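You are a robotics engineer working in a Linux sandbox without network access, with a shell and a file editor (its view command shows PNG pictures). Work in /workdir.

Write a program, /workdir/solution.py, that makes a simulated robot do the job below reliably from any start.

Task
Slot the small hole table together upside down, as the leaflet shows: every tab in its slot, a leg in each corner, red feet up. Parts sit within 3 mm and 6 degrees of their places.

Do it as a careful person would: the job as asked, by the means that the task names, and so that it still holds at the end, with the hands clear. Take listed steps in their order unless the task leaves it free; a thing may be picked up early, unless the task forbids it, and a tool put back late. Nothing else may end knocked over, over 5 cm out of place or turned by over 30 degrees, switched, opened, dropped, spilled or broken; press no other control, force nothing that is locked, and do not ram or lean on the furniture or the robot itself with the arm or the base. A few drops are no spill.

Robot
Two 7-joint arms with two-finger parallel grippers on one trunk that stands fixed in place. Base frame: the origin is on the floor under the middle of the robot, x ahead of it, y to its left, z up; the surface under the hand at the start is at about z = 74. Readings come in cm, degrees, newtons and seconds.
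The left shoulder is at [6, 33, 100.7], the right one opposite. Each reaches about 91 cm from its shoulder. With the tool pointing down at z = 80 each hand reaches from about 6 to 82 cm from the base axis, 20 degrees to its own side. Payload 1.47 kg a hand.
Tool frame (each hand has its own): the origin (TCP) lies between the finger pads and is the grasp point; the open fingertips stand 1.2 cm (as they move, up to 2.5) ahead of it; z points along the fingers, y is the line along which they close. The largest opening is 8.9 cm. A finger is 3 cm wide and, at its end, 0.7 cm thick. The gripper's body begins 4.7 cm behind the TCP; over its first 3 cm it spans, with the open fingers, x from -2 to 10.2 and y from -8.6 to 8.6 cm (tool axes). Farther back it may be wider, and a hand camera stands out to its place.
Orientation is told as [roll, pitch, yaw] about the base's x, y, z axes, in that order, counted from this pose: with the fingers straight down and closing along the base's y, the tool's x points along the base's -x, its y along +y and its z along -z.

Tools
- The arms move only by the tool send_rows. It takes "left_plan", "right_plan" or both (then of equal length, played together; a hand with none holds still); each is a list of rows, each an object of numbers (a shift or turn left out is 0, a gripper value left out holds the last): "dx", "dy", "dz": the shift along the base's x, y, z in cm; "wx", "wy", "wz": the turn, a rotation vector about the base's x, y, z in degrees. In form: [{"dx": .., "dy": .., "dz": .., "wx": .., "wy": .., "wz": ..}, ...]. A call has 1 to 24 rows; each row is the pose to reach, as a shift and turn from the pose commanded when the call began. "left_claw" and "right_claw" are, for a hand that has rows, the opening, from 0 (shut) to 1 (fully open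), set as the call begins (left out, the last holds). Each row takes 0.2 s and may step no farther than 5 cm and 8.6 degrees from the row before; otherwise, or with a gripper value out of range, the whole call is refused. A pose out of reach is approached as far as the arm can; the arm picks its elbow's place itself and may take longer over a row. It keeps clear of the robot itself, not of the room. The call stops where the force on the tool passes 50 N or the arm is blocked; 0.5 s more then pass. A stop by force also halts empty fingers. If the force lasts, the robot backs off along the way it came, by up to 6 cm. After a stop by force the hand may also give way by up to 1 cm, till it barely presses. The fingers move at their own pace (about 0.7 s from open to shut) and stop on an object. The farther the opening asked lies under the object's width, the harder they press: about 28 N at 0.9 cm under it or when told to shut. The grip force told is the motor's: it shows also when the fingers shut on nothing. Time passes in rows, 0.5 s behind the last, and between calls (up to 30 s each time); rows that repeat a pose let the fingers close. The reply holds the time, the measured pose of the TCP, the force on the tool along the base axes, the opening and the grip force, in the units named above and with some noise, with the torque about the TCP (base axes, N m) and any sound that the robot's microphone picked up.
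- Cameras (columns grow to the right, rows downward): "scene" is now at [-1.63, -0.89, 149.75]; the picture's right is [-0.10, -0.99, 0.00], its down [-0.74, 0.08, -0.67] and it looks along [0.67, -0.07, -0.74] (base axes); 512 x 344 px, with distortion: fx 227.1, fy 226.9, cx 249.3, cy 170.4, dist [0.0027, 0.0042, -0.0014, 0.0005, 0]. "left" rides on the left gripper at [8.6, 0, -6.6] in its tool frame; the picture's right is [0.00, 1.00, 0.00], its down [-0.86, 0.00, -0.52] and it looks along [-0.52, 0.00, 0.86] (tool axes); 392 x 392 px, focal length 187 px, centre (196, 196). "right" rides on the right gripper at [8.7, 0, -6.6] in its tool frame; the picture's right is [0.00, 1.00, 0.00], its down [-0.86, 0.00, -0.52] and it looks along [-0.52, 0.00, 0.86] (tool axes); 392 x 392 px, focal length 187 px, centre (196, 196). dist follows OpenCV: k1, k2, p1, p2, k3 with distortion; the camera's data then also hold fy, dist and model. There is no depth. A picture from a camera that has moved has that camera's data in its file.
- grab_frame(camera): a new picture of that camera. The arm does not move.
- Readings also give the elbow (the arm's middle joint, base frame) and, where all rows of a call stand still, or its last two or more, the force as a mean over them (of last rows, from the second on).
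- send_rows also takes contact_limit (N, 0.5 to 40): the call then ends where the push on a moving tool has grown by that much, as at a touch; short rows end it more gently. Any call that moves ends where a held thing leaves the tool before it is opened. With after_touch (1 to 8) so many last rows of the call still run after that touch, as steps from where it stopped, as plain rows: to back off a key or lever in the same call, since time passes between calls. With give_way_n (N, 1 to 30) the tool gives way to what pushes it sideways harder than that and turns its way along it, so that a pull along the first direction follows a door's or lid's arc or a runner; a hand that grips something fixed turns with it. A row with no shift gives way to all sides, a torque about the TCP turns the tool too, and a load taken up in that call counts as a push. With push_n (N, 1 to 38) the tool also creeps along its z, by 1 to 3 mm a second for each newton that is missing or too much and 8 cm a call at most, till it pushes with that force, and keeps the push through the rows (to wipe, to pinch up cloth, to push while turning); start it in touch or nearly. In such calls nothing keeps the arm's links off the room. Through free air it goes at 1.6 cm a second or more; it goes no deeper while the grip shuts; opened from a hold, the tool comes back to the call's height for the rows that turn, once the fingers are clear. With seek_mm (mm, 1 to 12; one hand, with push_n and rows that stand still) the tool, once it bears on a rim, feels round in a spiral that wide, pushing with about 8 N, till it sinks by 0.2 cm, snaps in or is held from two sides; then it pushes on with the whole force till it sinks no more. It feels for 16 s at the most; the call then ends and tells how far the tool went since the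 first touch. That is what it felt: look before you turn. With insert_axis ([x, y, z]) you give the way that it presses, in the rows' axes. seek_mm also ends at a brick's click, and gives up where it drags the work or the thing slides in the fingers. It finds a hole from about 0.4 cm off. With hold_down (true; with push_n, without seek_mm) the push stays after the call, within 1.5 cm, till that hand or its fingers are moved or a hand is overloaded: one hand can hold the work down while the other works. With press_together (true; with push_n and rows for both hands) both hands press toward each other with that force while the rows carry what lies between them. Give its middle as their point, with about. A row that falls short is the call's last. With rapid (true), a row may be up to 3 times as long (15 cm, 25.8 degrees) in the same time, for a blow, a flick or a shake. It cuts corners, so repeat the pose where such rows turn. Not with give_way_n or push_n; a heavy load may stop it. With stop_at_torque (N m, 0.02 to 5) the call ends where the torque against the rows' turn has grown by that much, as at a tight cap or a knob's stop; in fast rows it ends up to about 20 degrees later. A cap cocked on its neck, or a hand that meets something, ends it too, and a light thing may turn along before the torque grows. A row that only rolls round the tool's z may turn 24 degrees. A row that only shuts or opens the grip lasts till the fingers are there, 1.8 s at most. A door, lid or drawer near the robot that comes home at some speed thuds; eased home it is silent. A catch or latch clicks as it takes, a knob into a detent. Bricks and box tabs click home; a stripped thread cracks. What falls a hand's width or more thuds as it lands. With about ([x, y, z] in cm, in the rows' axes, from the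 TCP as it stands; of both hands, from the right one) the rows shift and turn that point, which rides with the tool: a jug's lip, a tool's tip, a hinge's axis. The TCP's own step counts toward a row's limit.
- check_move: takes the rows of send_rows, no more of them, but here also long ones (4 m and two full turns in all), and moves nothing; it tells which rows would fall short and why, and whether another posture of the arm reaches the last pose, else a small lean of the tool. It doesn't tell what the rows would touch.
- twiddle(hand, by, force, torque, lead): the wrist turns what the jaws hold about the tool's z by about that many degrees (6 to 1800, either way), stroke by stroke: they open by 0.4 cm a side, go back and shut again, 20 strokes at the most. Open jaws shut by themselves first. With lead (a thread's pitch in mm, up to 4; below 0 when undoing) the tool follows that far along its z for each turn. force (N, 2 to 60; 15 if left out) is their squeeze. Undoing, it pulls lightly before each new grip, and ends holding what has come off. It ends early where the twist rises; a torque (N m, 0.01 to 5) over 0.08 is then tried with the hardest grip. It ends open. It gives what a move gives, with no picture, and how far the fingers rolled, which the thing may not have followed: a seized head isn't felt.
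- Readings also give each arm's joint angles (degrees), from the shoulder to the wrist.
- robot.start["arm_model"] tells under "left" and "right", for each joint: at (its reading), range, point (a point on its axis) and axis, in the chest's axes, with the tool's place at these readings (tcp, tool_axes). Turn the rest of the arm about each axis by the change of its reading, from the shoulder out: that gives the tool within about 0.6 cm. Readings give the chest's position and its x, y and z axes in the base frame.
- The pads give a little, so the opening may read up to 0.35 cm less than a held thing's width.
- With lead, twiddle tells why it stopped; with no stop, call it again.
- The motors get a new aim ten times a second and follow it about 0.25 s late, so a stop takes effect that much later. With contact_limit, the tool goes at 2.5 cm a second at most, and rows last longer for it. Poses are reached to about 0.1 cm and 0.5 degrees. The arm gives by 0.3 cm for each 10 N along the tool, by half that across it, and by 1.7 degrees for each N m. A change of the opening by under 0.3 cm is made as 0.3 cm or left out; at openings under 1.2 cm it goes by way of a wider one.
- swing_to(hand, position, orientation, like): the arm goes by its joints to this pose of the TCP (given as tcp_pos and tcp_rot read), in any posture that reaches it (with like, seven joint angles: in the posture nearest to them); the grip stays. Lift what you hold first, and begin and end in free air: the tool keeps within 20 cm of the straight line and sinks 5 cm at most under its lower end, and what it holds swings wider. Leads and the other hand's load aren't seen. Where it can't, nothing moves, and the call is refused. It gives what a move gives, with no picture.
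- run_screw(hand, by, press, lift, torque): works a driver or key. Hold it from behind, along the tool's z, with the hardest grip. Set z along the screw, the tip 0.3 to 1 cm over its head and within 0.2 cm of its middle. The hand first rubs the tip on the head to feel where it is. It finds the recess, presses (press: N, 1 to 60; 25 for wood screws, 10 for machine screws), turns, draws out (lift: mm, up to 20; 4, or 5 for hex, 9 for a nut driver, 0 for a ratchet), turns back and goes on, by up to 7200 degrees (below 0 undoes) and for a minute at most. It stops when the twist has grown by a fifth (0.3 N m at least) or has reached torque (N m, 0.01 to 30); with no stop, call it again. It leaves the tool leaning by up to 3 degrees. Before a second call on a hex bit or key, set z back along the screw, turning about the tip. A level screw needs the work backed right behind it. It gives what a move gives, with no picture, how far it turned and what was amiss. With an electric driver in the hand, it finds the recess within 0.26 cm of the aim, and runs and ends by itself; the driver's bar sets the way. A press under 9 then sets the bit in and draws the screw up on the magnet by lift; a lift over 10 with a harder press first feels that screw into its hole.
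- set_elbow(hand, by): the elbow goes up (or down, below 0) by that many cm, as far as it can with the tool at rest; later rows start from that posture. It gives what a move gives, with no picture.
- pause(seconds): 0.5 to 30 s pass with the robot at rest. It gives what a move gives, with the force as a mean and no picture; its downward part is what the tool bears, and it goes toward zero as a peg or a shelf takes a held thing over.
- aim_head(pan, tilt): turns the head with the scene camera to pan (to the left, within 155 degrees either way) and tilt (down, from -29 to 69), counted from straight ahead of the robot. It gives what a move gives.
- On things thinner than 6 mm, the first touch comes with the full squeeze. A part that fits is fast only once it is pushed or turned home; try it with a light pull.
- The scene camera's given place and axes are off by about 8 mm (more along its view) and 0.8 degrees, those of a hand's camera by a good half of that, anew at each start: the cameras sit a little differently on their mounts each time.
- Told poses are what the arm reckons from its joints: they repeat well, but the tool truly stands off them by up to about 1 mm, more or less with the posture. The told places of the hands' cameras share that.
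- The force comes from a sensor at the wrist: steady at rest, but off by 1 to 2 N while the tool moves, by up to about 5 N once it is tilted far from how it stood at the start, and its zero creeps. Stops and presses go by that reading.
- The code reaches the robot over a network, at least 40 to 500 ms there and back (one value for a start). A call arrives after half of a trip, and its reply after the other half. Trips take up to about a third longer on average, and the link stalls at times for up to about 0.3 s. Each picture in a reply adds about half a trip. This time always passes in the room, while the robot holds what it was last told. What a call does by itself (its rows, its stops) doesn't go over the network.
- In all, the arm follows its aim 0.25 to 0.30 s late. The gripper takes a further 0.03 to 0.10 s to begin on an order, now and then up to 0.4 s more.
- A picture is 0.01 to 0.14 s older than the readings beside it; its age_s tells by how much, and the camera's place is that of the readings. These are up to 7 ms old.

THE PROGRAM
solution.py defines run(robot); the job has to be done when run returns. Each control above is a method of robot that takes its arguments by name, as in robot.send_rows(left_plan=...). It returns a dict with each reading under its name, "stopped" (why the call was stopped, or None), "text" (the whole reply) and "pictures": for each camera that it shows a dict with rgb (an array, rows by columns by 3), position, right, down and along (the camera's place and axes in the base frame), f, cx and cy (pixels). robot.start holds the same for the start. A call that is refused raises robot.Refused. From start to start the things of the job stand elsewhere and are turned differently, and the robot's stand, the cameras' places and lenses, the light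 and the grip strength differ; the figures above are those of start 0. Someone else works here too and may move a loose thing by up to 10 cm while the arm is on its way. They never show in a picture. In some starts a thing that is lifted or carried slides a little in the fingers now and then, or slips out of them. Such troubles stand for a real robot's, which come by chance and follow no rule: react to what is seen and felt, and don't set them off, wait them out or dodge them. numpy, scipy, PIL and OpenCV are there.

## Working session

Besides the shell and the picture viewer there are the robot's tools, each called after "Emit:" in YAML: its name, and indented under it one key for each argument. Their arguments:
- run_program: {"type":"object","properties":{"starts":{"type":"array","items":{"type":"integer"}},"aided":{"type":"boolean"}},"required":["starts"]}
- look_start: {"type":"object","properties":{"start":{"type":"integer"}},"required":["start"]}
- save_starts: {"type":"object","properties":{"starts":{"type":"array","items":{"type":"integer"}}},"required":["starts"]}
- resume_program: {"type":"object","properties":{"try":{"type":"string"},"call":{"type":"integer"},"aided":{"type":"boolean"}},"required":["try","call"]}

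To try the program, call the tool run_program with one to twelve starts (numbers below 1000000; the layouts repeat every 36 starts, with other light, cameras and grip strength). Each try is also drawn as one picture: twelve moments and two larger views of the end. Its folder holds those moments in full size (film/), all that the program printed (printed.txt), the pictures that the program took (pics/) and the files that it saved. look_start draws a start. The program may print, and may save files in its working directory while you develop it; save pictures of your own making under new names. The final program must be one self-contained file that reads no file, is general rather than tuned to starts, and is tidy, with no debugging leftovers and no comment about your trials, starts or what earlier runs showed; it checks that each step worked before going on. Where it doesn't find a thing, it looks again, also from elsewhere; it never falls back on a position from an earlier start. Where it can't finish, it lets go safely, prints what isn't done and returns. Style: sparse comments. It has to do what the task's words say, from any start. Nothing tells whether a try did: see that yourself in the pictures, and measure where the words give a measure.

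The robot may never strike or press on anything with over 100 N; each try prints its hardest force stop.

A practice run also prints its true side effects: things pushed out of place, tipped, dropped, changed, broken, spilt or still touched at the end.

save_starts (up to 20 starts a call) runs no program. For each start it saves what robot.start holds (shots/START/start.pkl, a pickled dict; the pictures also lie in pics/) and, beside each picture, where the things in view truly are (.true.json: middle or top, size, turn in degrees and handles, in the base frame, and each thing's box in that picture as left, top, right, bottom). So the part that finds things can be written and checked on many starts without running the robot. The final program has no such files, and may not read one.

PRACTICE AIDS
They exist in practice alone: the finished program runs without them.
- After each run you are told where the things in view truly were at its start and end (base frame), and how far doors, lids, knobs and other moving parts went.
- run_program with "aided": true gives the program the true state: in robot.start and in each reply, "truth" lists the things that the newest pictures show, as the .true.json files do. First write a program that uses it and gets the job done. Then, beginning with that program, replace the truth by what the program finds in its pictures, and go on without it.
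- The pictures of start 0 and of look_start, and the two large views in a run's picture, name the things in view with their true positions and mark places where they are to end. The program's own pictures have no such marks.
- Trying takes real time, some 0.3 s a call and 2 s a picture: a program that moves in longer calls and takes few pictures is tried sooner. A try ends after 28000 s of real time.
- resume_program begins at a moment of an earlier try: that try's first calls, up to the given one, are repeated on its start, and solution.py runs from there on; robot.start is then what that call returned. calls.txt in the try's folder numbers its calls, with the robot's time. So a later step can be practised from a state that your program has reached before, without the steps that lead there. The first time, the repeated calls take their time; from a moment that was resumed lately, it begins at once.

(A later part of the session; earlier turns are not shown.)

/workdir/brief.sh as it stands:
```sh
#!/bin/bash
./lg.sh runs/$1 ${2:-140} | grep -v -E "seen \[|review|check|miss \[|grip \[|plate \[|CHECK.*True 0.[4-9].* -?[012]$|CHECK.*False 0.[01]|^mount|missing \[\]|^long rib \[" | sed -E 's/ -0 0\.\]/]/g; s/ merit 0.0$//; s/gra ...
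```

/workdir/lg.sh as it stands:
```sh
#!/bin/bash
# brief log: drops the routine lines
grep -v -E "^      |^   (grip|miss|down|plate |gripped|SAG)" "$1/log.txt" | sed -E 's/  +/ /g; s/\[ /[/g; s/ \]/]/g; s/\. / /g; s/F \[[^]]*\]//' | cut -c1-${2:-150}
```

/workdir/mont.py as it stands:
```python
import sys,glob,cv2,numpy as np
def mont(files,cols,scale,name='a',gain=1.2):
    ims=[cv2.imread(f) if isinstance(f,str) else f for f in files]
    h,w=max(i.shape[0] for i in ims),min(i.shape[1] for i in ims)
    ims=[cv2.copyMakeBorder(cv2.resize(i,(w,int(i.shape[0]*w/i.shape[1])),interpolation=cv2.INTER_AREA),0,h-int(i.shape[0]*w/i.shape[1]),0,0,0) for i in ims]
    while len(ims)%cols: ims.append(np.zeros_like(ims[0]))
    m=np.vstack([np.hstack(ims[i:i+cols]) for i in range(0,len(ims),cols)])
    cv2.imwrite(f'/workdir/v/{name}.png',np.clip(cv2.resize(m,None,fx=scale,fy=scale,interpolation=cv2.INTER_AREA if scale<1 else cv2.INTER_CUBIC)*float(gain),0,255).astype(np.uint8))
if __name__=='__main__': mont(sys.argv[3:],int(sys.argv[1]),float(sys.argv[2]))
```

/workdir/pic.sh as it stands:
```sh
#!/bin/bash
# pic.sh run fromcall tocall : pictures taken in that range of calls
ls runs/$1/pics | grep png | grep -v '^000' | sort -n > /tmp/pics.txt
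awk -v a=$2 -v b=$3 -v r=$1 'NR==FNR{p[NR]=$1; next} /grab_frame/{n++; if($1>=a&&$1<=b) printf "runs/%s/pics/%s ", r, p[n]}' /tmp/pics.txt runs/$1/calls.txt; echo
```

Emit:
run_program:
  starts: [1009,1011,1012,1014,1016,1017,1018,1020,1021,1024,1025,1027]

```text
start 1009: the program ran to its end; ended at 815 s after 497 calls; force stops 0; side effects: none; picture: runs/035_start1009/film.png
truly, at the start (base frame, cm): slotted hole plate middle [63.2, -0.9, 74.3], turned -97.0 degrees; long rib middle [62.0, 27.6, 76.9], turned 0.0 degrees; long apron middle [62.0, 24.2, 76.9], turned 0.0 degrees; long rib middle [62.0, 20.8, 76.9], turned 0.0 degrees; long apron middle [62.0, 17.4, 76.9], turned 0.0 degrees; cross rib middle [62.0, -18.4, 76.9], turned 0.0 degrees; short apron middle [62.0, -21.8, 76.9], turned 0.0 degrees; cross rib middle [62.0, -25.2, 76.9], turned 0.0 degrees; short apron middle [62.0, -28.6, 76.9], turned 0.0 degrees; square tube leg middle [43.5, -25.7, 79.5], turned -148.0 degrees; square tube leg middle [45.0, -17.0, 79.5], turned -159.0 degrees; square tube leg middle [46.0, 21.3, 79.5], turned -173.0 degrees; square tube leg middle [42.7, 2.3, 79.5], turned -144.0 degrees; blue plug middle [59.7, 44.3, 74.8], turned -90.0 degrees; blue hose middle [48.5, 49.6, 74.5]
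truly, at the end (base frame, cm): slotted hole plate middle [63.2, -0.9, 74.3], turned -97.0 degrees; long rib middle [58.2, -0.3, 76.6], turned -97.0 degrees; long apron middle [53.7, 0.2, 76.6], turned -97.0 degrees; long rib middle [68.1, -1.5, 76.6], turned -97.0 degrees; long apron middle [72.6, -2.1, 76.6], turned 83.0 degrees; cross rib middle [62.3, -8.4, 76.6], turned -7.0 degrees; short apron middle [61.7, -12.9, 76.6], turned -7.0 degrees; cross rib middle [64.1, 6.5, 76.6], turned -7.0 degrees; short apron middle [64.6, 11.0, 76.6], turned -7.0 degrees; square tube leg middle [57.1, 9.7, 80.1], turned 173.0 degrees; square tube leg middle [69.3, -11.5, 80.1], turned -97.0 degrees; square tube leg middle [71.5, 7.9, 80.1], turned -97.0 degrees; square tube leg middle [54.8, -9.8, 80.1], turned 173.0 degrees; blue hose middle [48.5, 49.6, 74.5]; knurled nut middle [52.6, -58.0, 74.8], turned -90.0 degrees; blue plug middle [59.7, 44.3, 74.8], turned -90.0 degrees
The table is assembled.

start 1011: the program ran to its end; ended at 882 s after 438 calls; force stops 1, the hardest at 50 N; side effects: none; picture: runs/035_start1011/film.png
truly, at the start (base frame, cm): slotted hole plate middle [61.8, 2.0, 74.3], turned -178.0 degrees; long rib middle [62.0, 32.6, 76.9], turned 0.0 degrees; long apron middle [62.0, 29.2, 76.9], turned 0.0 degrees; long rib middle [62.0, 25.8, 76.9], turned 0.0 degrees; long apron middle [62.0, 22.4, 76.9], turned 0.0 degrees; cross rib middle [62.0, -13.4, 76.9], turned 0.0 degrees; short apron middle [62.0, -16.8, 76.9], turned 0.0 degrees; cross rib middle [62.0, -20.2, 76.9], turned 0.0 degrees; short apron middle [62.0, -23.6, 76.9], turned 0.0 degrees; square tube leg middle [59.9, -29.2, 79.5], turned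 135.0 degrees; square tube leg middle [41.7, -29.6, 79.5], turned 104.0 degrees; square tube leg middle [47.3, -13.4, 79.5], turned 7.0 degrees; square tube leg middle [43.9, -22.8, 79.5], turned 7.0 degrees; pipe flange middle [60.4, -52.0, 74.9], turned -90.0 degrees; stop peg middle [68.6, -52.5, 77.5], turned -90.0 degrees; knurled nut middle [52.6, -53.0, 74.8], turned -90.0 degrees
truly, at the end (base frame, cm): slotted hole plate middle [61.8, 2.0, 74.3], turned -178.0 degrees; long rib middle [62.0, 32.6, 76.9], turned 0.0 degrees; long apron middle [61.9, 29.3, 76.9], turned 0.0 degrees; long rib middle [61.7, 27.2, 77.4], turned 0.0 degrees; long apron middle [62.0, 22.5, 76.9], turned 0.0 degrees; cross rib middle [62.0, -13.4, 76.9], turned 0.0 degrees; short apron middle [62.0, -16.8, 76.9], turned 0.0 degrees; cross rib middle [62.0, -20.2, 76.9], turned 0.0 degrees; short apron middle [62.0, -23.6, 76.9], turned 0.0 degrees; square tube leg middle [59.9, -29.2, 79.5], turned 135.0 degrees; square tube leg middle [41.7, -29.6, 79.5], turned 104.0 degrees; square tube leg middle [47.3, -13.4, 79.5], turned 7.0 degrees; square tube leg middle [43.9, -22.8, 79.5], turned 7.0 degrees; blue hose middle [48.5, 54.5, 74.5]; knurled nut middle [52.6, -53.0, 74.8], turned -90.0 degrees; knurled nut middle [52.6, -60.0, 74.8], turned -90.0 degrees
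Setback: a long rib slipped out of the fingers
Setback: the fingers missed the long apron
Not done: 2 x long rib, 2 x cross rib, 2 x long apron, 2 x short apron, 4 x leg (the fingers missed the long apron).

start 1012: the program ran to its end; ended at 946 s after 636 calls; force stops 1, the hardest at 50 N; side effects: none; picture: runs/035_start1012/film.png
truly, at the start (base frame, cm): slotted hole plate middle [71.6, 12.0, 74.3], turned -86.0 degrees; long rib middle [72.0, 37.6, 76.9], turned 0.0 degrees; long apron middle [72.0, 34.2, 76.9], turned 0.0 degrees; long rib middle [72.0, 30.8, 76.9], turned 0.0 degrees; long apron middle [72.0, 27.4, 76.9], turned 0.0 degrees; cross rib middle [72.0, -8.4, 76.9], turned 0.0 degrees; short apron middle [72.0, -11.8, 76.9], turned 0.0 degrees; cross rib middle [72.0, -15.2, 76.9], turned 0.0 degrees; short apron middle [72.0, -18.6, 76.9], turned 0.0 degrees; square tube leg middle [54.2, -2.9, 79.5], turned -100.0 degrees; square tube leg middle [55.2, -12.5, 79.5], turned 61.0 degrees; square tube leg middle [56.2, 15.7, 79.5], turned -167.0 degrees; square tube leg middle [53.9, 6.3, 79.5], turned -101.0 degrees; blue hose middle [58.5, 59.5, 74.5]
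truly, at the end (base frame, cm): slotted hole plate middle [57.3, 8.1, 74.3], turned -91.0 degrees; long rib middle [52.3, 8.1, 76.6], turned -91.0 degrees; long apron middle [66.8, 8.0, 76.6], turned -90.0 degrees; long rib middle [62.3, 8.0, 76.6], turned -91.0 degrees; long apron middle [47.8, 8.2, 76.6], turned -91.0 degrees; cross rib middle [57.2, 0.6, 76.6], turned 0.0 degrees; short apron middle [57.2, -3.9, 76.6], turned -1.0 degrees; cross rib middle [57.4, 15.6, 76.6], turned 0.0 degrees; short apron middle [57.4, 20.1, 76.6], turned 0.0 degrees; square tube leg middle [50.1, 18.0, 80.1], turned -90.0 degrees; square tube leg middle [49.9, -1.6, 80.1], turned 0.0 degrees; square tube leg middle [64.6, -1.6, 80.1], turned 180.0 degrees; square tube leg middle [64.6, 17.8, 80.1], turned -91.0 degrees; blue hose middle [58.5, 59.5, 74.5]; knurled nut middle [62.6, -48.0, 74.8], turned -90.0 degrees
The table is assembled.

start 1014: the program ran to its end; ended at 949 s after 561 calls; force stops 0; side effects: none; picture: runs/035_start1014/film.png
truly, at the start (base frame, cm): slotted hole plate middle [62.8, -3.5, 74.3], turned -92.0 degrees; long rib middle [62.0, 22.6, 76.9], turned 0.0 degrees; long apron middle [62.0, 19.2, 76.9], turned 0.0 degrees; long rib middle [62.0, 15.8, 76.9], turned 0.0 degrees; long apron middle [62.0, 12.4, 76.9], turned 0.0 degrees; cross rib middle [62.0, -23.4, 76.9], turned 0.0 degrees; short apron middle [62.0, -26.8, 76.9], turned 0.0 degrees; cross rib middle [62.0, -30.2, 76.9], turned 0.0 degrees; short apron middle [62.0, -33.6, 76.9], turned 0.0 degrees; square tube leg middle [47.2, -16.1, 79.5], turned 24.0 degrees; square tube leg middle [67.5, -42.3, 79.5], turned 167.0 degrees; square tube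 leg middle [45.1, -5.9, 79.5], turned 95.0 degrees; square tube leg middle [46.4, -26.5, 79.5], turned -157.0 degrees; blue plug middle [59.7, 39.3, 74.8], turned -90.0 degrees; blue hose middle [48.5, 44.6, 74.5]
truly, at the end (base frame, cm): slotted hole plate middle [62.7, -3.9, 74.3], turned -92.0 degrees; long rib middle [57.6, -3.7, 76.6], turned -92.0 degrees; long apron middle [53.1, -3.6, 76.6], turned -92.0 degrees; long rib middle [67.6, -4.0, 76.6], turned 88.0 degrees; long apron middle [72.2, -4.1, 76.6], turned 88.0 degrees; cross rib middle [62.4, -11.4, 76.6], turned -1.0 degrees; short apron middle [62.3, -15.9, 76.6], turned -2.0 degrees; cross rib middle [62.8, 3.6, 76.6], turned -2.0 degrees; short apron middle [63.0, 8.2, 76.6], turned -2.0 degrees; square tube leg middle [69.5, -13.8, 80.1], turned 88.0 degrees; square tube leg middle [55.6, 6.1, 80.1], turned -92.0 degrees; square tube leg middle [55.0, -13.4, 80.1], turned 89.0 degrees; square tube leg middle [70.2, 5.7, 80.1], turned -92.0 degrees; blue hose middle [48.5, 44.6, 74.5]; knurled nut middle [52.6, -63.0, 74.8], turned -90.0 degrees; blue plug middle [59.7, 49.7, 74.8], turned -90.0 degrees
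Setback: the plate did not show
The table is assembled.

start 1016: the program ran to its end; ended at 853 s after 606 calls; force stops 0; side effects: none; picture: runs/035_start1016/film.png
truly, at the start (base frame, cm): slotted hole plate middle [65.7, 0.1, 74.3], turned -7.0 degrees; long rib middle [67.0, 27.6, 76.9], turned 0.0 degrees; long apron middle [67.0, 24.2, 76.9], turned 0.0 degrees; long rib middle [67.0, 20.8, 76.9], turned 0.0 degrees; long apron middle [67.0, 17.4, 76.9], turned 0.0 degrees; cross rib middle [67.0, -18.4, 76.9], turned 0.0 degrees; short apron middle [67.0, -21.8, 76.9], turned 0.0 degrees; cross rib middle [67.0, -25.2, 76.9], turned 0.0 degrees; short apron middle [67.0, -28.6, 76.9], turned 0.0 degrees; square tube leg middle [80.8, -34.7, 79.5], turned -110.0 degrees; square tube leg middle [53.6, -21.7, 79.5], turned 172.0 degrees; square tube leg middle [48.1, 22.0, 79.5], turned 141.0 degrees; square tube leg middle [52.5, -36.0, 79.5], turned -109.0 degrees
truly, at the end (base frame, cm): slotted hole plate middle [61.7, -2.3, 74.3], turned -7.0 degrees; long rib middle [61.1, -7.3, 76.6], turned -7.0 degrees; long apron middle [62.9, 7.1, 76.6], turned -7.0 degrees; long rib middle [62.3, 2.6, 76.6], turned -7.0 degrees; long apron middle [60.5, -11.8, 76.6], turned -7.0 degrees; cross rib middle [69.1, -3.2, 76.6], turned 83.0 degrees; short apron middle [73.6, -3.8, 76.6], turned 83.0 degrees; cross rib middle [54.2, -1.4, 76.6], turned 83.0 degrees; short apron middle [49.8, -0.9, 76.6], turned 83.0 degrees; square tube leg middle [72.2, 3.7, 80.1], turned -97.0 degrees; square tube leg middle [51.1, -8.4, 80.1], turned 173.0 degrees; square tube leg middle [70.5, -10.7, 80.1], turned 83.0 degrees; square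 tube leg middle [52.8, 6.0, 80.1], turned -97.0 degrees; blue hose middle [53.5, 49.6, 74.5]; knurled nut middle [57.6, -58.0, 74.8], turned -90.0 degrees
Setback: the cross rib touched nothing
Setback: a leg slipped out of the fingers
The table is assembled.

start 1017: the program ran to its end; ended at 939 s after 564 calls; force stops 0; side effects: none; picture: runs/035_start1017/film.png
truly, at the start (base frame, cm): slotted hole plate middle [73.1, 14.0, 74.3], turned -91.0 degrees; long rib middle [72.0, 42.6, 76.9], turned 0.0 degrees; long apron middle [72.0, 39.2, 76.9], turned 0.0 degrees; long rib middle [72.0, 35.8, 76.9], turned 0.0 degrees; long apron middle [72.0, 32.4, 76.9], turned 0.0 degrees; cross rib middle [72.0, -3.4, 76.9], turned 0.0 degrees; short apron middle [72.0, -6.8, 76.9], turned 0.0 degrees; cross rib middle [72.0, -10.2, 76.9], turned 0.0 degrees; short apron middle [72.0, -13.6, 76.9], turned 0.0 degrees; square tube leg middle [65.0, -20.9, 79.5], turned -142.0 degrees; square tube leg middle [87.1, -17.4, 79.5], turned 161.0 degrees; square tube leg middle [56.7, -0.9, 79.5], turned 23.0 degrees; square tube leg middle [57.4, 22.7, 79.5], turned 136.0 degrees
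truly, at the end (base frame, cm): slotted hole plate middle [63.7, 16.8, 74.3], turned -91.0 degrees; long rib middle [58.7, 16.9, 76.6], turned -91.0 degrees; long apron middle [73.2, 16.7, 76.6], turned -91.0 degrees; long rib middle [68.7, 16.8, 76.6], turned -91.0 degrees; long apron middle [54.2, 17.0, 76.6], turned -91.0 degrees; cross rib middle [63.9, 24.4, 76.6], turned -1.0 degrees; short apron middle [63.9, 28.9, 76.6], turned -1.0 degrees; cross rib middle [63.6, 9.4, 76.6], turned -1.0 degrees; short apron middle [63.5, 4.8, 76.6], turned -1.0 degrees; square tube leg middle [70.8, 7.0, 80.1], turned -91.0 degrees; square tube leg middle [56.7, 26.7, 80.1], turned 179.0 degrees; square tube leg middle [56.3, 7.3, 80.1], turned -1.0 degrees; square tube leg middle [71.1, 26.5, 80.1], turned 90.0 degrees; knurled nut middle [62.6, -50.0, 74.8], turned -90.0 degrees; knurled nut middle [62.6, -43.0, 74.8], turned -90.0 degrees
The table is assembled.

start 1018: the program ran to its end; ended at 972 s after 576 calls; force stops 0; side effects: none; picture: runs/035_start1018/film.png
truly, at the start (base frame, cm): slotted hole plate middle [67.9, 2.2, 74.3], turned -90.0 degrees; long rib middle [67.0, 32.6, 76.9], turned 0.0 degrees; long apron middle [67.0, 29.2, 76.9], turned 0.0 degrees; long rib middle [67.0, 25.8, 76.9], turned 0.0 degrees; long apron middle [67.0, 22.4, 76.9], turned 0.0 degrees; cross rib middle [67.0, -13.4, 76.9], turned 0.0 degrees; short apron middle [67.0, -16.8, 76.9], turned 0.0 degrees; cross rib middle [67.0, -20.2, 76.9], turned 0.0 degrees; short apron middle [67.0, -23.6, 76.9], turned 0.0 degrees; square tube leg middle [48.7, -10.7, 79.5], turned 165.0 degrees; square tube leg middle [63.8, -31.4, 79.5],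 turned -97.0 degrees; square tube leg middle [53.1, 10.1, 79.5], turned 6.0 degrees; square tube leg middle [52.2, 1.5, 79.5], turned 103.0 degrees; blue hose middle [53.5, 54.6, 74.5]; blue plug middle [64.7, 59.7, 74.8], turned -90.0 degrees; yellow plug middle [64.4, 66.3, 75.0], turned -90.0 degrees
truly, at the end (base frame, cm): slotted hole plate middle [62.2, 5.8, 74.3], turned -91.0 degrees; long rib middle [57.2, 5.9, 76.6], turned -91.0 degrees; long apron middle [52.7, 5.9, 76.6], turned -91.0 degrees; long rib middle [67.2, 5.8, 76.6], turned -91.0 degrees; long apron middle [71.7, 5.7, 76.6], turned -91.0 degrees; cross rib middle [62.1, -1.7, 76.6], turned -1.0 degrees; short apron middle [62.3, 17.8, 76.6], turned -1.0 degrees; cross rib middle [62.3, 13.3, 76.6], turned -1.0 degrees; short apron middle [62.1, -6.2, 76.6], turned -1.0 degrees; square tube leg middle [55.0, 15.7, 80.1], turned 179.0 degrees; square tube leg middle [69.3, -4.0, 80.1], turned -1.0 degrees; square tube leg middle [69.6, 15.4, 80.1], turned -1.0 degrees; square tube leg middle [54.8, -3.8, 80.1], turned 89.0 degrees; blue hose middle [53.5, 54.6, 74.5]; knurled nut middle [57.6, -53.0, 74.8], turned -90.0 degrees; knurled nut middle [57.6, -60.0, 74.8], turned -90.0 degrees
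The table is assembled.

start 1020: the program ran to its end; ended at 662 s after 423 calls; force stops 0; side effects: ht leg1 is still touched; picture: runs/035_start1020/film.png
truly, at the start (base frame, cm): slotted hole plate middle [65.1, 2.5, 74.3], turned -92.0 degrees; long rib middle [62.0, 32.6, 76.9], turned 0.0 degrees; long apron middle [62.0, 29.2, 76.9], turned 0.0 degrees; long rib middle [62.0, 25.8, 76.9], turned 0.0 degrees; long apron middle [62.0, 22.4, 76.9], turned 0.0 degrees; cross rib middle [62.0, -13.4, 76.9], turned 0.0 degrees; short apron middle [62.0, -16.8, 76.9], turned 0.0 degrees; cross rib middle [62.0, -20.2, 76.9], turned 0.0 degrees; short apron middle [62.0, -23.6, 76.9], turned 0.0 degrees; square tube leg middle [45.2, -13.6, 79.5], turned 123.0 degrees; square tube leg middle [59.0, -30.0, 79.5], turned 106.0 degrees; square tube leg middle [49.7, 4.8, 79.5], turned 76.0 degrees; square tube leg middle [44.9, -2.3, 79.5], turned -29.0 degrees; pipe flange middle [60.4, -52.0, 74.9], turned -90.0 degrees; stop peg middle [68.6, -52.5, 77.5], turned -90.0 degrees; leaflet middle [89.4, -5.1, 87.3], turned -85.0 degrees
truly, at the end (base frame, cm): slotted hole plate middle [65.1, 2.5, 74.3], turned -92.0 degrees; long rib middle [60.1, 2.7, 76.6], turned -92.0 degrees; long apron middle [74.6, 2.1, 76.6], turned -92.0 degrees; long rib middle [70.1, 2.3, 76.6], turned -92.0 degrees; short apron middle [65.6, 14.6, 76.6], turned -2.0 degrees; cross rib middle [64.8, -5.0, 76.6], turned -2.0 degrees; short apron middle [62.0, -23.6, 76.9], turned 0.0 degrees; square tube leg middle [45.2, -13.6, 79.5], turned 123.0 degrees; square tube leg middle [35.8, -33.8, 106.4], turned 43.0 degrees; square tube leg middle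 [44.9, -2.3, 79.5], turned -29.0 degrees; knurled nut middle [52.6, -53.0, 74.8], turned -90.0 degrees; knurled nut middle [52.6, -60.0, 74.8], turned -90.0 degrees; pipe flange middle [60.4, -52.0, 74.9], turned -90.0 degrees; branch saddle middle [59.6, -60.0, 75.5], turned -90.0 degrees
Setback: a leg slipped out of the fingers
Setback: the arm could not unwind
Setback: the arm could not unwind
Setback: the arm could not unwind
Setback: the arm could not unwind
Not done: 1 x short apron, 4 x leg (dev: repeated the arm could not unwind).
Setback: the arm could not unwind

start 1021: the program ran to its end; ended at 939 s after 553 calls; force stops 0; side effects: none; picture: runs/035_start1021/film.png
truly, at the start (base frame, cm): slotted hole plate middle [63.6, 5.4, 74.3], turned 96.0 degrees; long rib middle [62.0, 32.6, 76.9], turned 0.0 degrees; long apron middle [62.0, 29.2, 76.9], turned 0.0 degrees; long rib middle [62.0, 25.8, 76.9], turned 0.0 degrees; long apron middle [62.0, 22.4, 76.9], turned 0.0 degrees; cross rib middle [62.0, -13.4, 76.9], turned 0.0 degrees; short apron middle [62.0, -16.8, 76.9], turned 0.0 degrees; cross rib middle [62.0, -20.2, 76.9], turned 0.0 degrees; short apron middle [62.0, -23.6, 76.9], turned 0.0 degrees; square tube leg middle [76.8, -30.0, 79.5], turned -6.0 degrees; square tube leg middle [46.4, -28.1, 79.5], turned 6.0 degrees; square tube leg middle [45.0, 13.8, 79.5], turned -105.0 degrees; square tube leg middle [46.0, -7.0, 79.5], turned 121.0 degrees
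truly, at the end (base frame, cm): slotted hole plate middle [63.6, 5.4, 74.3], turned 96.0 degrees; long rib middle [58.6, 4.9, 76.6], turned -84.0 degrees; long apron middle [73.0, 6.5, 76.6], turned -84.0 degrees; long rib middle [68.5, 6.0, 76.6], turned -84.0 degrees; long apron middle [54.1, 4.3, 76.6], turned -84.0 degrees; cross rib middle [64.4, -2.0, 76.6], turned 6.0 degrees; short apron middle [62.3, 17.4, 76.6], turned 6.0 degrees; cross rib middle [62.7, 12.9, 76.6], turned 6.0 degrees; short apron middle [64.9, -6.5, 76.6], turned 6.0 degrees; square tube leg middle [57.4, -5.1, 80.1], turned 6.0 degrees; square tube leg middle [55.2, 14.4, 80.1], turned 96.0 degrees; square tube leg middle [69.7, 15.9, 80.1], turned -84.0 degrees; square tube leg middle [71.9, -3.5, 80.1], turned -174.0 degrees; blue hose middle [48.5, 54.6, 74.5]; knurled nut middle [52.6, -53.0, 74.8], turned -90.0 degrees; knurled nut middle [52.6, -60.0, 74.8], turned -90.0 degrees
Setback: a long apron slipped out of the fingers
The table is assembled.

start 1024: the program ran to its end; ended at 1275 s after 685 calls; force stops 0; side effects: none; picture: runs/035_start1024/film.png
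truly, at the start (base frame, cm): slotted hole plate middle [68.8, 13.3, 74.3], turned -81.0 degrees; long rib middle [67.0, 42.6, 76.9], turned 0.0 degrees; long apron middle [67.0, 39.2, 76.9], turned 0.0 degrees; long rib middle [67.0, 35.8, 76.9], turned 0.0 degrees; long apron middle [67.0, 32.4, 76.9], turned 0.0 degrees; cross rib middle [67.0, -3.4, 76.9], turned 0.0 degrees; short apron middle [67.0, -6.8, 76.9], turned 0.0 degrees; cross rib middle [67.0, -10.2, 76.9], turned 0.0 degrees; short apron middle [67.0, -13.6, 76.9], turned 0.0 degrees; square tube leg middle [51.2, -16.8, 79.5], turned -66.0 degrees; square tube leg middle [60.5, -20.4, 79.5], turned -101.0 degrees; square tube leg middle [48.2, 17.4, 79.5], turned 98.0 degrees; square tube leg middle [48.5, -6.0, 79.5], turned 85.0 degrees; knurled nut middle [57.6, -43.0, 74.8], turned -90.0 degrees
truly, at the end (base frame, cm): slotted hole plate middle [68.7, 13.3, 74.3], turned -80.0 degrees; long rib middle [63.8, 12.4, 76.6], turned -80.0 degrees; long apron middle [59.3, 11.7, 76.6], turned -80.0 degrees; long rib middle [73.6, 14.1, 76.6], turned -80.0 degrees; long apron middle [78.1, 14.9, 76.6], turned -80.0 degrees; cross rib middle [70.0, 5.9, 76.6], turned 10.0 degrees; short apron middle [66.7, 25.1, 76.6], turned 10.0 degrees; cross rib middle [67.5, 20.7, 76.6], turned 10.0 degrees; short apron middle [70.7, 1.4, 76.6], turned 10.0 degrees; square tube leg middle [59.9, 21.8, 80.1], turned -171.0 degrees; square tube leg middle [63.1, 2.5, 80.1], turned -81.0 degrees; square tube leg middle [74.2, 24.1, 80.1], turned -171.0 degrees; square tube leg middle [77.5, 4.9, 80.1], turned -171.0 degrees; knurled nut middle [57.6, -50.0, 74.8], turned -90.0 degrees; knurled nut middle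 [57.6, -43.0, 74.8], turned -90.0 degrees; blue hose middle [53.5, 64.6, 74.5]
Setback: a long rib slipped out of the fingers
Setback: a long rib slipped out of the fingers
Setback: the leg was no longer there
Setback: the plate did not show
The table is assembled.

start 1025: the program ran to its end; ended at 1340 s after 712 calls; force stops 0; side effects: none; picture: runs/035_start1025/film.png
truly, at the start (base frame, cm): slotted hole plate middle [67.8, 10.8, 74.3], turned -1.0 degrees; long rib middle [67.0, 37.6, 76.9], turned 0.0 degrees; long apron middle [67.0, 34.2, 76.9], turned 0.0 degrees; long rib middle [67.0, 30.8, 76.9], turned 0.0 degrees; long apron middle [67.0, 27.4, 76.9], turned 0.0 degrees; cross rib middle [67.0, -8.4, 76.9], turned 0.0 degrees; short apron middle [67.0, -11.8, 76.9], turned 0.0 degrees; cross rib middle [67.0, -15.2, 76.9], turned 0.0 degrees; short apron middle [67.0, -18.6, 76.9], turned 0.0 degrees; square tube leg middle [90.3, -21.5, 79.5], turned -76.0 degrees; square tube leg middle [64.0, -24.7, 79.5], turned -50.0 degrees; square tube leg middle [50.6, -16.6, 79.5], turned -81.0 degrees; square tube leg middle [50.4, -8.4, 79.5], turned -142.0 degrees; blue plug middle [64.7, 54.3, 74.8], turned -90.0 degrees; blue hose middle [53.5, 59.6, 74.5]
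truly, at the end (base frame, cm): slotted hole plate middle [61.5, 11.6, 74.3], turned -2.0 degrees; long rib middle [61.3, 6.6, 76.6], turned -2.0 degrees; long apron middle [61.9, 21.1, 76.6], turned -2.0 degrees; long rib middle [61.7, 16.6, 76.6], turned -2.0 degrees; long apron middle [61.1, 2.1, 76.6], turned -2.0 degrees; cross rib middle [69.0, 11.3, 76.6], turned -93.0 degrees; short apron middle [73.5, 11.1, 76.6], turned -93.0 degrees; cross rib middle [54.0, 11.9, 76.6], turned 88.0 degrees; short apron middle [49.5, 12.1, 76.6], turned 88.0 degrees; square tube leg middle [51.6, 4.7, 80.1], turned -92.0 degrees; square tube leg middle [52.0, 19.3, 80.1], turned -3.0 degrees; square tube leg middle [70.9, 3.9, 80.1], turned -2.0 degrees; square tube leg middle [71.5, 18.4, 80.1], turned -3.0 degrees; knurled nut middle [57.6, -48.0, 74.8], turned -90.0 degrees; blue hose middle [53.5, 59.6, 74.5]; knurled nut middle [57.6, -55.0, 74.8], turned -90.0 degrees
Setback: the cross rib touched nothing
The table is assembled.

start 1027: the program ran to its end; ended at 1077 s after 565 calls; force stops 0; side effects: none; picture: runs/035_start1027/film.png
truly, at the start (base frame, cm): slotted hole plate middle [73.4, 12.1, 74.3], turned -92.0 degrees; long rib middle [72.0, 42.6, 76.9], turned 0.0 degrees; long apron middle [72.0, 39.2, 76.9], turned 0.0 degrees; long rib middle [72.0, 35.8, 76.9], turned 0.0 degrees; long apron middle [72.0, 32.4, 76.9], turned 0.0 degrees; cross rib middle [72.0, -3.4, 76.9], turned 0.0 degrees; short apron middle [72.0, -6.8, 76.9], turned 0.0 degrees; cross rib middle [72.0, -10.2, 76.9], turned 0.0 degrees; short apron middle [72.0, -13.6, 76.9], turned 0.0 degrees; square tube leg middle [55.8, -11.1, 79.5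], turned -116.0 degrees; square tube leg middle [72.0, -21.0, 79.5], turned -92.0 degrees; square tube leg middle [53.7, 19.3, 79.5], turned 73.0 degrees; square tube leg middle [55.1, 30.1, 79.5], turned -146.0 degrees; knurled nut middle [62.6, -50.0, 74.8], turned -90.0 degrees; knurled nut middle [62.6, -43.0, 74.8], turned -90.0 degrees; branch saddle middle [69.6, -50.0, 75.5], turned -90.0 degrees
truly, at the end (base frame, cm): slotted hole plate middle [62.0, 12.4, 74.3], turned -91.0 degrees; long rib middle [57.0, 12.4, 76.6], turned -91.0 degrees; long apron middle [71.6, 12.2, 76.6], turned -91.0 degrees; long rib middle [67.0, 12.3, 76.6], turned -91.0 degrees; long apron middle [52.5, 12.5, 76.6], turned -91.0 degrees; cross rib middle [62.1, 19.9, 76.6], turned -1.0 degrees; short apron middle [62.2, 24.4, 76.6], turned -1.0 degrees; cross rib middle [61.9, 4.9, 76.6], turned -1.0 degrees; short apron middle [61.9, 0.3, 76.6], turned -1.0 degrees; square tube leg middle [54.9, 22.3, 80.1], turned -91.0 degrees; square tube leg middle [54.6, 2.7, 80.1], turned -91.0 degrees; square tube leg middle [69.5, 22.1, 80.1], turned 89.0 degrees; square tube leg middle [69.1, 2.4, 80.1], turned -91.0 degrees; knurled nut middle [62.6, -50.0, 74.8], turned -90.0 degrees; knurled nut middle [62.6, -43.0, 74.8], turned -90.0 degrees
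The table is assembled.
```

```bash
cd /workdir; cat > b2.sh <<'E'
#!/bin/bash
./brief.sh $1 $2 | sed -E 's/[0-9]+:take (long rib|cross rib|long apron|short apron|leg) (left|right) \[[^]]*\]( grasp \[[^]]*\])?( merit -?[0-9]+)? ?\| FITTED [a-z ]+\|/./g; s/ PLATE SEARCHED \[[^]]*\]\|/PS|/g; s/array\(//g; s/, 0, [01]\)//g'
E
chmod +x b2.sh; ./b2.sh 035_start1011 | cut -c1-2500; grep -E "gripped|met|eased|pressed|shoved" runs/035_start1011/log.txt | cut -c1-200 | head
```

```text
47:take long rib left [62 25 79 -179] |TROUBLE a long rib slipped out of the fingers| FOUND ('long rib', [62, 29, 78, 0, -0, -55])|73:RESCUE long rib [62 29 78 0 -0 -55]|SHOVE left [62 27 80 -179] [-15 -0]| pressed [62 27 80 -179 0 0.] T [-0 0 -0] w 0 | shoved [60 27 80 -179 -0 0] T [-0 0 -0] w 0 stopped in row 6 (left hand): the force on the tool passed its limit | FOUND ('long rib', [62 , 29, 78, 0, 0, -55])|90:RESCUE long rib [62 29 78 0 0 -55]|SHOVE left [62 27 80 -179] [-15 -0]| pressed [62 27 80 179 0 0] T [-0 0 0] w 0 | shoved [47 27 80 179 0 0] T [-0 -0 0] w 0 | FOUND ('long rib', [61, 29, 78, 0, -0, -54])|106:RESCUE long apron [62 29 79 0 -0 17]|SHOVE left [62 30 81 90] [-15 -0]| pressed [62 30 81 90 0 0.] T [-0 0 0.] w 0 | shoved [46 30 81 90 0 0.] T [-0 0 0] w 0 | FOUND ('long apron', [61, 29, 79, -179, 0, 6])|122:RESCUE long apron [62 22 79 0 0 -18]|park at [51 41 79 180]|take long apron left [62 22 79 -179 -0 18] merit -0|TROUBLE the fingers missed the long apron| FOUND ('long apron', [62, 22, 79, -179, 0, 6])|146:RESCUE long rib [61 29 78 0 0 -54]|SHOVE left [61 27 80 -179] [-15 -0]| pressed [61 27 80 -179 0 -0] T [-0 0 0] w 0 | shoved [46 27 80 -179 0 -0] T [-0 0 0] w 0 | FOUND ('long rib', [61, 29, 78, 0, 0, -55])|163:RESCUE long rib [61 29 78 0 0 -55]|SHOVE left [61 27 80 -179] [-15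 -0]| pressed [61 27 80 -179 0 -0] T [-0 -0 0.] w 0 | shoved [46 27 80 -179 -0 -0] T [-0 -0 0] w 0 | FOUND ('long rib', [61, 29, 78, 0, 0, -54])|179:RESCUE long rib [61 29 78 0 0 -54]|SHOVE left [61 27 80 -179] [-15 -0]| pressed [61 27 80 -179 0 0.] T [-0 -0 -0] w 0 | shoved [46 27 80 -179 -0 -0] T [-0 0 0] w 0 | FOUND ('long rib', [61, 29, 78, 0 , 0, -54])|195:RESCUE long rib [61 29 78 0 0 -54]|SHOVE left [61 27 80 -180] [-15 -0.]| pressed [61 27 80 179 0 0] T [-0 0 0] w 0 | shoved [46 27 80 179 0 0] T [-0 0 0] w 0 | FOUND ('long rib', [61, 29, 78, 0, -0, -54])|211:RESCUE long rib [61 29 78 0 -0 -54]|SHOVE left [61 27 80 -179] [-15 -0]| pressed [61 27 80 -179 0 0] T [-0 0 0] w 0 | shoved [46 27 80 -179 -0 0] T [-0 0 0] w 0 | FOUND ('long rib', [61, 29, 78, 0, 0, -54])|227:RESCUE long rib [61 29 78 0 0 -54]|SHOVE left [61 27 80 -179] [-15 -0]| pressed [61 27 80 -179 -0 0] T [-0 -0 0] w 0 | shoved [46 27 80 -179 -0 0] T [-0 0 0] w 0 | FOUND ('long rib', [61, 29, 78, 0 , 0, -55])|243:RESCUE long rib [61 29 78 0 0 -55]|SHOVE left [61 27 80 -179] [-15 -0]| pressed [61 27 80 179 0 -0] T [-0 0 0] w 0 | shoved [46 27 80 -179 0 -0] T [-0 0 0] w 0 | FOUND ('long rib', [6
 [61 27 80 180 0 0] T [0 0 0] w 0 | shoved [46 27 80 -180 0 -0] T [-0 0 0] w 0 | FOUND ('long rib', [61, 29, 78, 0, -0, -54])|359:RESCUE long rib [61 29 78 0 -0 -54]|SHOVE left [61 27 80 -179] [-15 -0]| pressed [61 27 80 -180 0 0] T [0 0 0] w 0 | shoved [46 27 80 -180 0 -0] T [-0 -0 0] w 0 | FOUND ('long rib', [61, 29, 78, 0, -0, -54])|375:RESCUE long rib [61 29 78 0 -0 -54]|SHOVE left [61 27 80 -179] [-15 -0]| pressed [61 27 80 180 0 -0] T [0 0 0] w 0 | shoved [55 27 80 -180 1 0.] T [-0 0 0] w 0 stopped in row 16 (left hand): the force on the tool changed by as much as| FOUND ('long rib', [61, 29, 78, 0, -0, -54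])|392:RESCUE long rib [61 29 78 0 -0 -54]|SHOVE left [61 27 80 -179] [-15 -0]| UNWIND left [-142 -27 86 85 -152 -94 146]| pressed [61 27 80 -179 0 0.] T [-0 0 0] w 0 | shoved [46 27 80 -179 0 0.] T [-0 -0 0] w 0 | FOUND ('long rib', [61, 29, 78, 0, 0, -54])|411:RESCUE long rib [61 29 78 0 0 -54]|SHOVE left [61 27 80 -179] [-15 -0]| pressed [61 27 80 180 0 0] T [-0 0 0] w 0 | shoved [46 27 79 -180 0 0] T [-0 -0 0] w 0 | FOUND ('long rib', [61, 29, 78, 0, 0, -54])|427:RESCUE long rib [61 29 78 0 0 -54]|SHOVE left [61 27 80 -179] [-15 -0]| pressed [61 27 80 -179 0 -0] T [-0 0 0] w 0 | shoved [46 27 80 -179 -0 0.] T [-0 0 0] w 0 |GAVE UP the fingers missed the long apron|
   gripped -0.1 [ 62.02  25.82  78.81 180.    24.9   -0.1 ] F [0.7 0.5 0.3] T [-0.1  -0.1  -0.06] w 0.39 
   gripped -0.1 [ 62.02  25.82  78.81 180.    24.9   -0.1 ] F [0.7 0.5 0.3] T [-0.1  -0.1  -0.06] w 0.39 
   pressed [  62.54   27.18   80.35 -179.7     0.1     0.  ] F [-0.2 -0.9  4.8] T [-0.06  0.03 -0.01] w 0.0 
   shoved [  60.5    27.07   80.21 -179.7    -0.1     0.1 ] F [-0.3 -1.5  1.5] T [-0.15  0.06 -0.02] w 0.0 stopped in row 6 (left hand): the force on the tool passed its limit at 50 N (the readings ar
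   pressed [ 62.43  27.14  80.32 179.7    0.3    0.4 ] F [-0.4 -0.5  4.4] T [-0.04  0.08  0.03] w 0.0 
   shoved [ 47.28  27.21  80.08 179.7    0.2    0.4 ] F [-0.1  0.3  0.3] T [-0.06 -0.01  0.02] w 0.0 
   pressed [62.05 30.41 81.82 90.2   0.2   0.  ] F [-2.4 -0.3  5.8] T [-0.12  0.05  0.  ] w 0.0 
   shoved [46.98 30.38 81.5  90.3   0.1   0.  ] F [0.  0.2 0.5] T [-0.03  0.    0.01] w 0.0 
   gripped -5.7 [  62.12   22.94   78.73 -172.2    23.4    18.3 ] F [0.  7.8 0.5] T [ 0.95 -0.02 -0.3 ] w 0.96 
   gripped -4.0 [  62.11   22.93   78.77 -172.3    23.4    18.4 ] F [-0.7  6.3  1.4] T [ 0.96  0.21 -0.27] w 0.96 
```

```bash
cd /workdir && ./b2.sh 035_start1020 | cut -c1-1500; grep -E "STAGES|SWING|UNWIND" runs/035_start1020/log.txt | cut -c1-230 | head -8
```

```text
....200:take long apron right [61 22 79 179] grasp [2 0 -0 0 45 0.] merit -2| RETRY| FITTED long apron|..349:park at [45 -35 85 135]|take leg right [59 -30 85 105] |TROUBLE a leg slipped out of the fingers| FOUND ('leg', [37 , -39, 76, 109, -0 , -90.])|372:RESCUE leg [37 -39 76 109 -0 -90.]|park at [41 -35 76 -90 -90 45.]|take leg right [37 -39 76 -124 -90 143] grasp [0 0 -8 0 -75 180.] merit -1| FOUND ('leg', [41, -35, 76, -113, -90 , 68])|396:RESCUE leg [41 -35 76 -113 -90 68]|park at [43 -29 85 0]|take leg left [41 -35 76 66 90 -68] grasp [-0 0 -3 0 -30 0.] merit -0| SWING to [41 -29 109 0 -31 0.] joints [-115 -59 140 20 51 77 -33] from [42 -35 109 95 31 -0] T [0 0 0|TROUBLE the arm could not unwind| SWING to [31 -34 109 180 30 0.] joints [-92 -59 120 24 27 86 47] from [33 -34 108 164 30 -0] T [0 0.|TROUBLE the arm could not unwind| SWING to [30 -35 109 180 30 0.] joints [-93 -60 120 22 27 87 48] from [33 -34 108 164 30 -0] T [0 0.|TROUBLE the arm could not unwind| SWING to [30 -35 109 180 30 0.] joints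 [-93 -60 120 22 27 87 49] from [33 -34 108 165 30 0] T [0 0 |TROUBLE the arm could not unwind| SWING to [30 -35 109 180 30 0.] joints [-94 -60 121 20 27 88 50.] from [33 -34 108 165 30 0] T [0 0|GAVE UP dev: repeated the arm could not unwind|park at [43 -29 85 0]| SWING to [41 -29 109 0 -31 0.] joints [-101 -57 122 21 45 91 12.] from [35 -33 108 133 18 -0] T [0 0|
   SWING to [ 41.96 -29.51 109.     0.   -31.53   0.  ] joints [-115.5  -59.5  140.    20.1   51.6   77.9  -33.2] from [ 42.98 -35.39 109.    95.    31.3   -0.4 ] F [ 0.6 -2.7 -4.7] T [0.25 0.06 0.01] w 4.0 
   SWING to [ 31.93 -34.33 109.   180.    30.     0.  ] joints [-92.4 -59.5 120.4  24.3  27.8  86.3  47.8] from [ 33.83 -34.44 108.98 164.6   30.4   -0.1 ] F [ 0.7 -0.8 -2.1] T [0.16 0.21 0.06] w 4.0 
   SWING to [ 30.02 -35.09 109.   180.    30.     0.  ] joints [-93.3 -60.1 120.7  22.4  27.8  87.3  48.6] from [ 33.66 -34.47 108.89 164.9   30.4   -0.1 ] F [ 0.7 -1.1 -2.5] T [0.17 0.18 0.07] w 4.0 
   SWING to [ 30.01 -35.08 109.   180.    30.     0.  ] joints [-93.2 -60.  120.9  22.5  27.4  87.4  49.2] from [ 33.59 -34.42 108.92 165.4   30.4    0.1 ] F [ 0.5 -1.  -2.6] T [0.16 0.16 0.07] w 4.0 
   SWING to [ 30.01 -35.05 109.   180.    30.     0.  ] joints [-94.1 -60.6 121.2  20.5  27.5  88.4  50. ] from [ 33.48 -34.36 108.85 165.9   30.3    0.1 ] F [ 0.7 -1.1 -2.4] T [0.16 0.17 0.07] w 4.0 
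   SWING to [ 41.96 -29.51 109.     0.   -31.53   0.  ] joints [-101.3  -57.9  122.3   21.5   45.2   91.3   12. ] from [ 35.1  -33.15 108.82 133.2   18.3   -0.2 ] F [ 0.5 -1.4 -3.4] T [0.21 0.08 0.05] w 4.0 
```

```bash
cd /workdir && python3 mont.py 3 1.1 $(./pic.sh 035_start1011 58 73 | cut -d' ' -f1-6); ./pic.sh 035_start1011 47 73; sed -n '48,64p' runs/035_start1011/calls.txt | tr '\n' ';'; awk '/== call 47/,/== call 73/' runs/035_start1011/log.txt | cut -c1-160;  awk '/== call 90/,/== call 146/' runs/035_start1011/log.txt | grep -E "review long|FOUND|RESC" | cut -c1-160
```

```text
runs/035_start1011/pics/057_right.png runs/035_start1011/pics/064_left.png runs/035_start1011/pics/067_left.png runs/035_start1011/pics/071_left.png runs/035_start1011/pics/079_left.png runs/035_start1011/pics/081_left.png runs/035_start1011/pics/084_left.png runs/035_start1011/pics/086_left.png runs/035_start1011/pics/088_left.png 
48 90.5 s send_rows;49 93.5 s send_rows;50 95.6 s send_rows;51 96.7 s pause;52 96.8 s grab_frame;53 98.3 s send_rows;54 99.4 s pause;55 99.6 s grab_frame;56 102.9 s send_rows;57 104.0 s pause;58 104.1 s grab_frame;59 105.2 s send_rows;60 106.9 s send_rows;61 108.3 s send_rows;62 109.5 s send_rows;63 111.3 s send_rows;64 112.8 s send_rows;== call 47
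take long rib left [  62.03   25.77   79.42 -179.89   -0.      0.  ] grasp [ 0.   0.  -0.6  0.  25.   0. ] merit 0.0
   seen [-0.03 -0.01 -0.    0.02 -0.    0.14] 0.8 120
   seen [ 0.    0.01  0.    0.02 -0.    0.  ] 0.97 72
   seen [-0.   -0.01  0.   -0.02 -0.   -0.  ] 0.93 51
   gripped -0.1 [ 62.02  25.82  78.81 180.    24.9   -0.1 ] F [0.7 0.5 0.3] T [-0.1  -0.1  -0.06] w 0.39 
   gripped -0.1 [ 62.02  25.82  78.81 180.    24.9   -0.1 ] F [0.7 0.5 0.3] T [-0.1  -0.1  -0.06] w 0.39 
TROUBLE a long rib slipped out of the fingers
   plate [61.91  1.95 74.64  2.09] 0.93 1244
   review long rib [ 0.06 -0.01  0.04  0.07 -0.   -0.05] 0.87 762
   review long apron [ 0.06  0.44  0.04  0.04 -0.   10.06] 0.72 686
   review long apron [ 0.02  0.02  0.05  0.02 -0.   -7.25] 0.79 756
   FOUND ('long rib', array([ 62.33,  29.26,  78.87,   0.12,  -0.01, -55.13]), 0.8, 0.74)
== call 73
RESCUE long rib [ 62.3   29.31  78.78   0.16   0.02 -55.94]
   review long rib [ 0.02  0.   -0.02  0.01  0.   -0.02] 0.85 529
   review long apron [-0.03  0.   -0.01  0.06  0.    8.1 ] 0.72 326
   review long apron [ 0.04 -0.01 -0.02  0.04  0.   -1.22] 0.67 342
   review long rib [-0.04 -0.3  -0.03 -0.51  0.23  3.97] 0.23 101
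   FOUND ('long rib', array([ 61.77,  29.25,  78.79,   0.17,  -0.31, -54.75]), 0.66, 0.49)
RESCUE long apron [62.06 29.63 79.39  0.15 -0.01 17.42]
   review long rib [ 0.01 -0.01  0.02  0.01  0.    0.03] 0.74 492
   review long apron [-0.29 -0.42 -0.    0.31 -0.72  8.66] 0.24 143
   review long apron [ -0.04  -0.02   0.03   0.01   0.   -10.28] 0.66 473
   review long rib [ 0.01 -0.    0.01  0.01  0.09 -0.59] 0.74 433
   FOUND ('long apron', array([  61.96,   29.62,   79.41, -179.87,    0.01,    6.07]), 0.87, 0.33)
RESCUE long apron [ 62.09  22.37  79.42   0.12   0.   -18.89]
   review long rib [-0.05  0.01 -0.02 -0.02  0.   -0.45] 0.9 599
   review long apron [-0.05 -0.53  0.16  0.06 -0.35  6.63] 0.53 478
   review long rib [-0.01 -0.02 -0.    0.23  0.2   0.42] 0.8 425
   review long apron [ 0.02 -0.04 -0.04 -0.03 -0.    3.53] 0.96 501
   FOUND ('long apron', array([  62.15,   22.83,   79.33, -179.86,    0.05,    6.47]), 0.77, 0.56)
```

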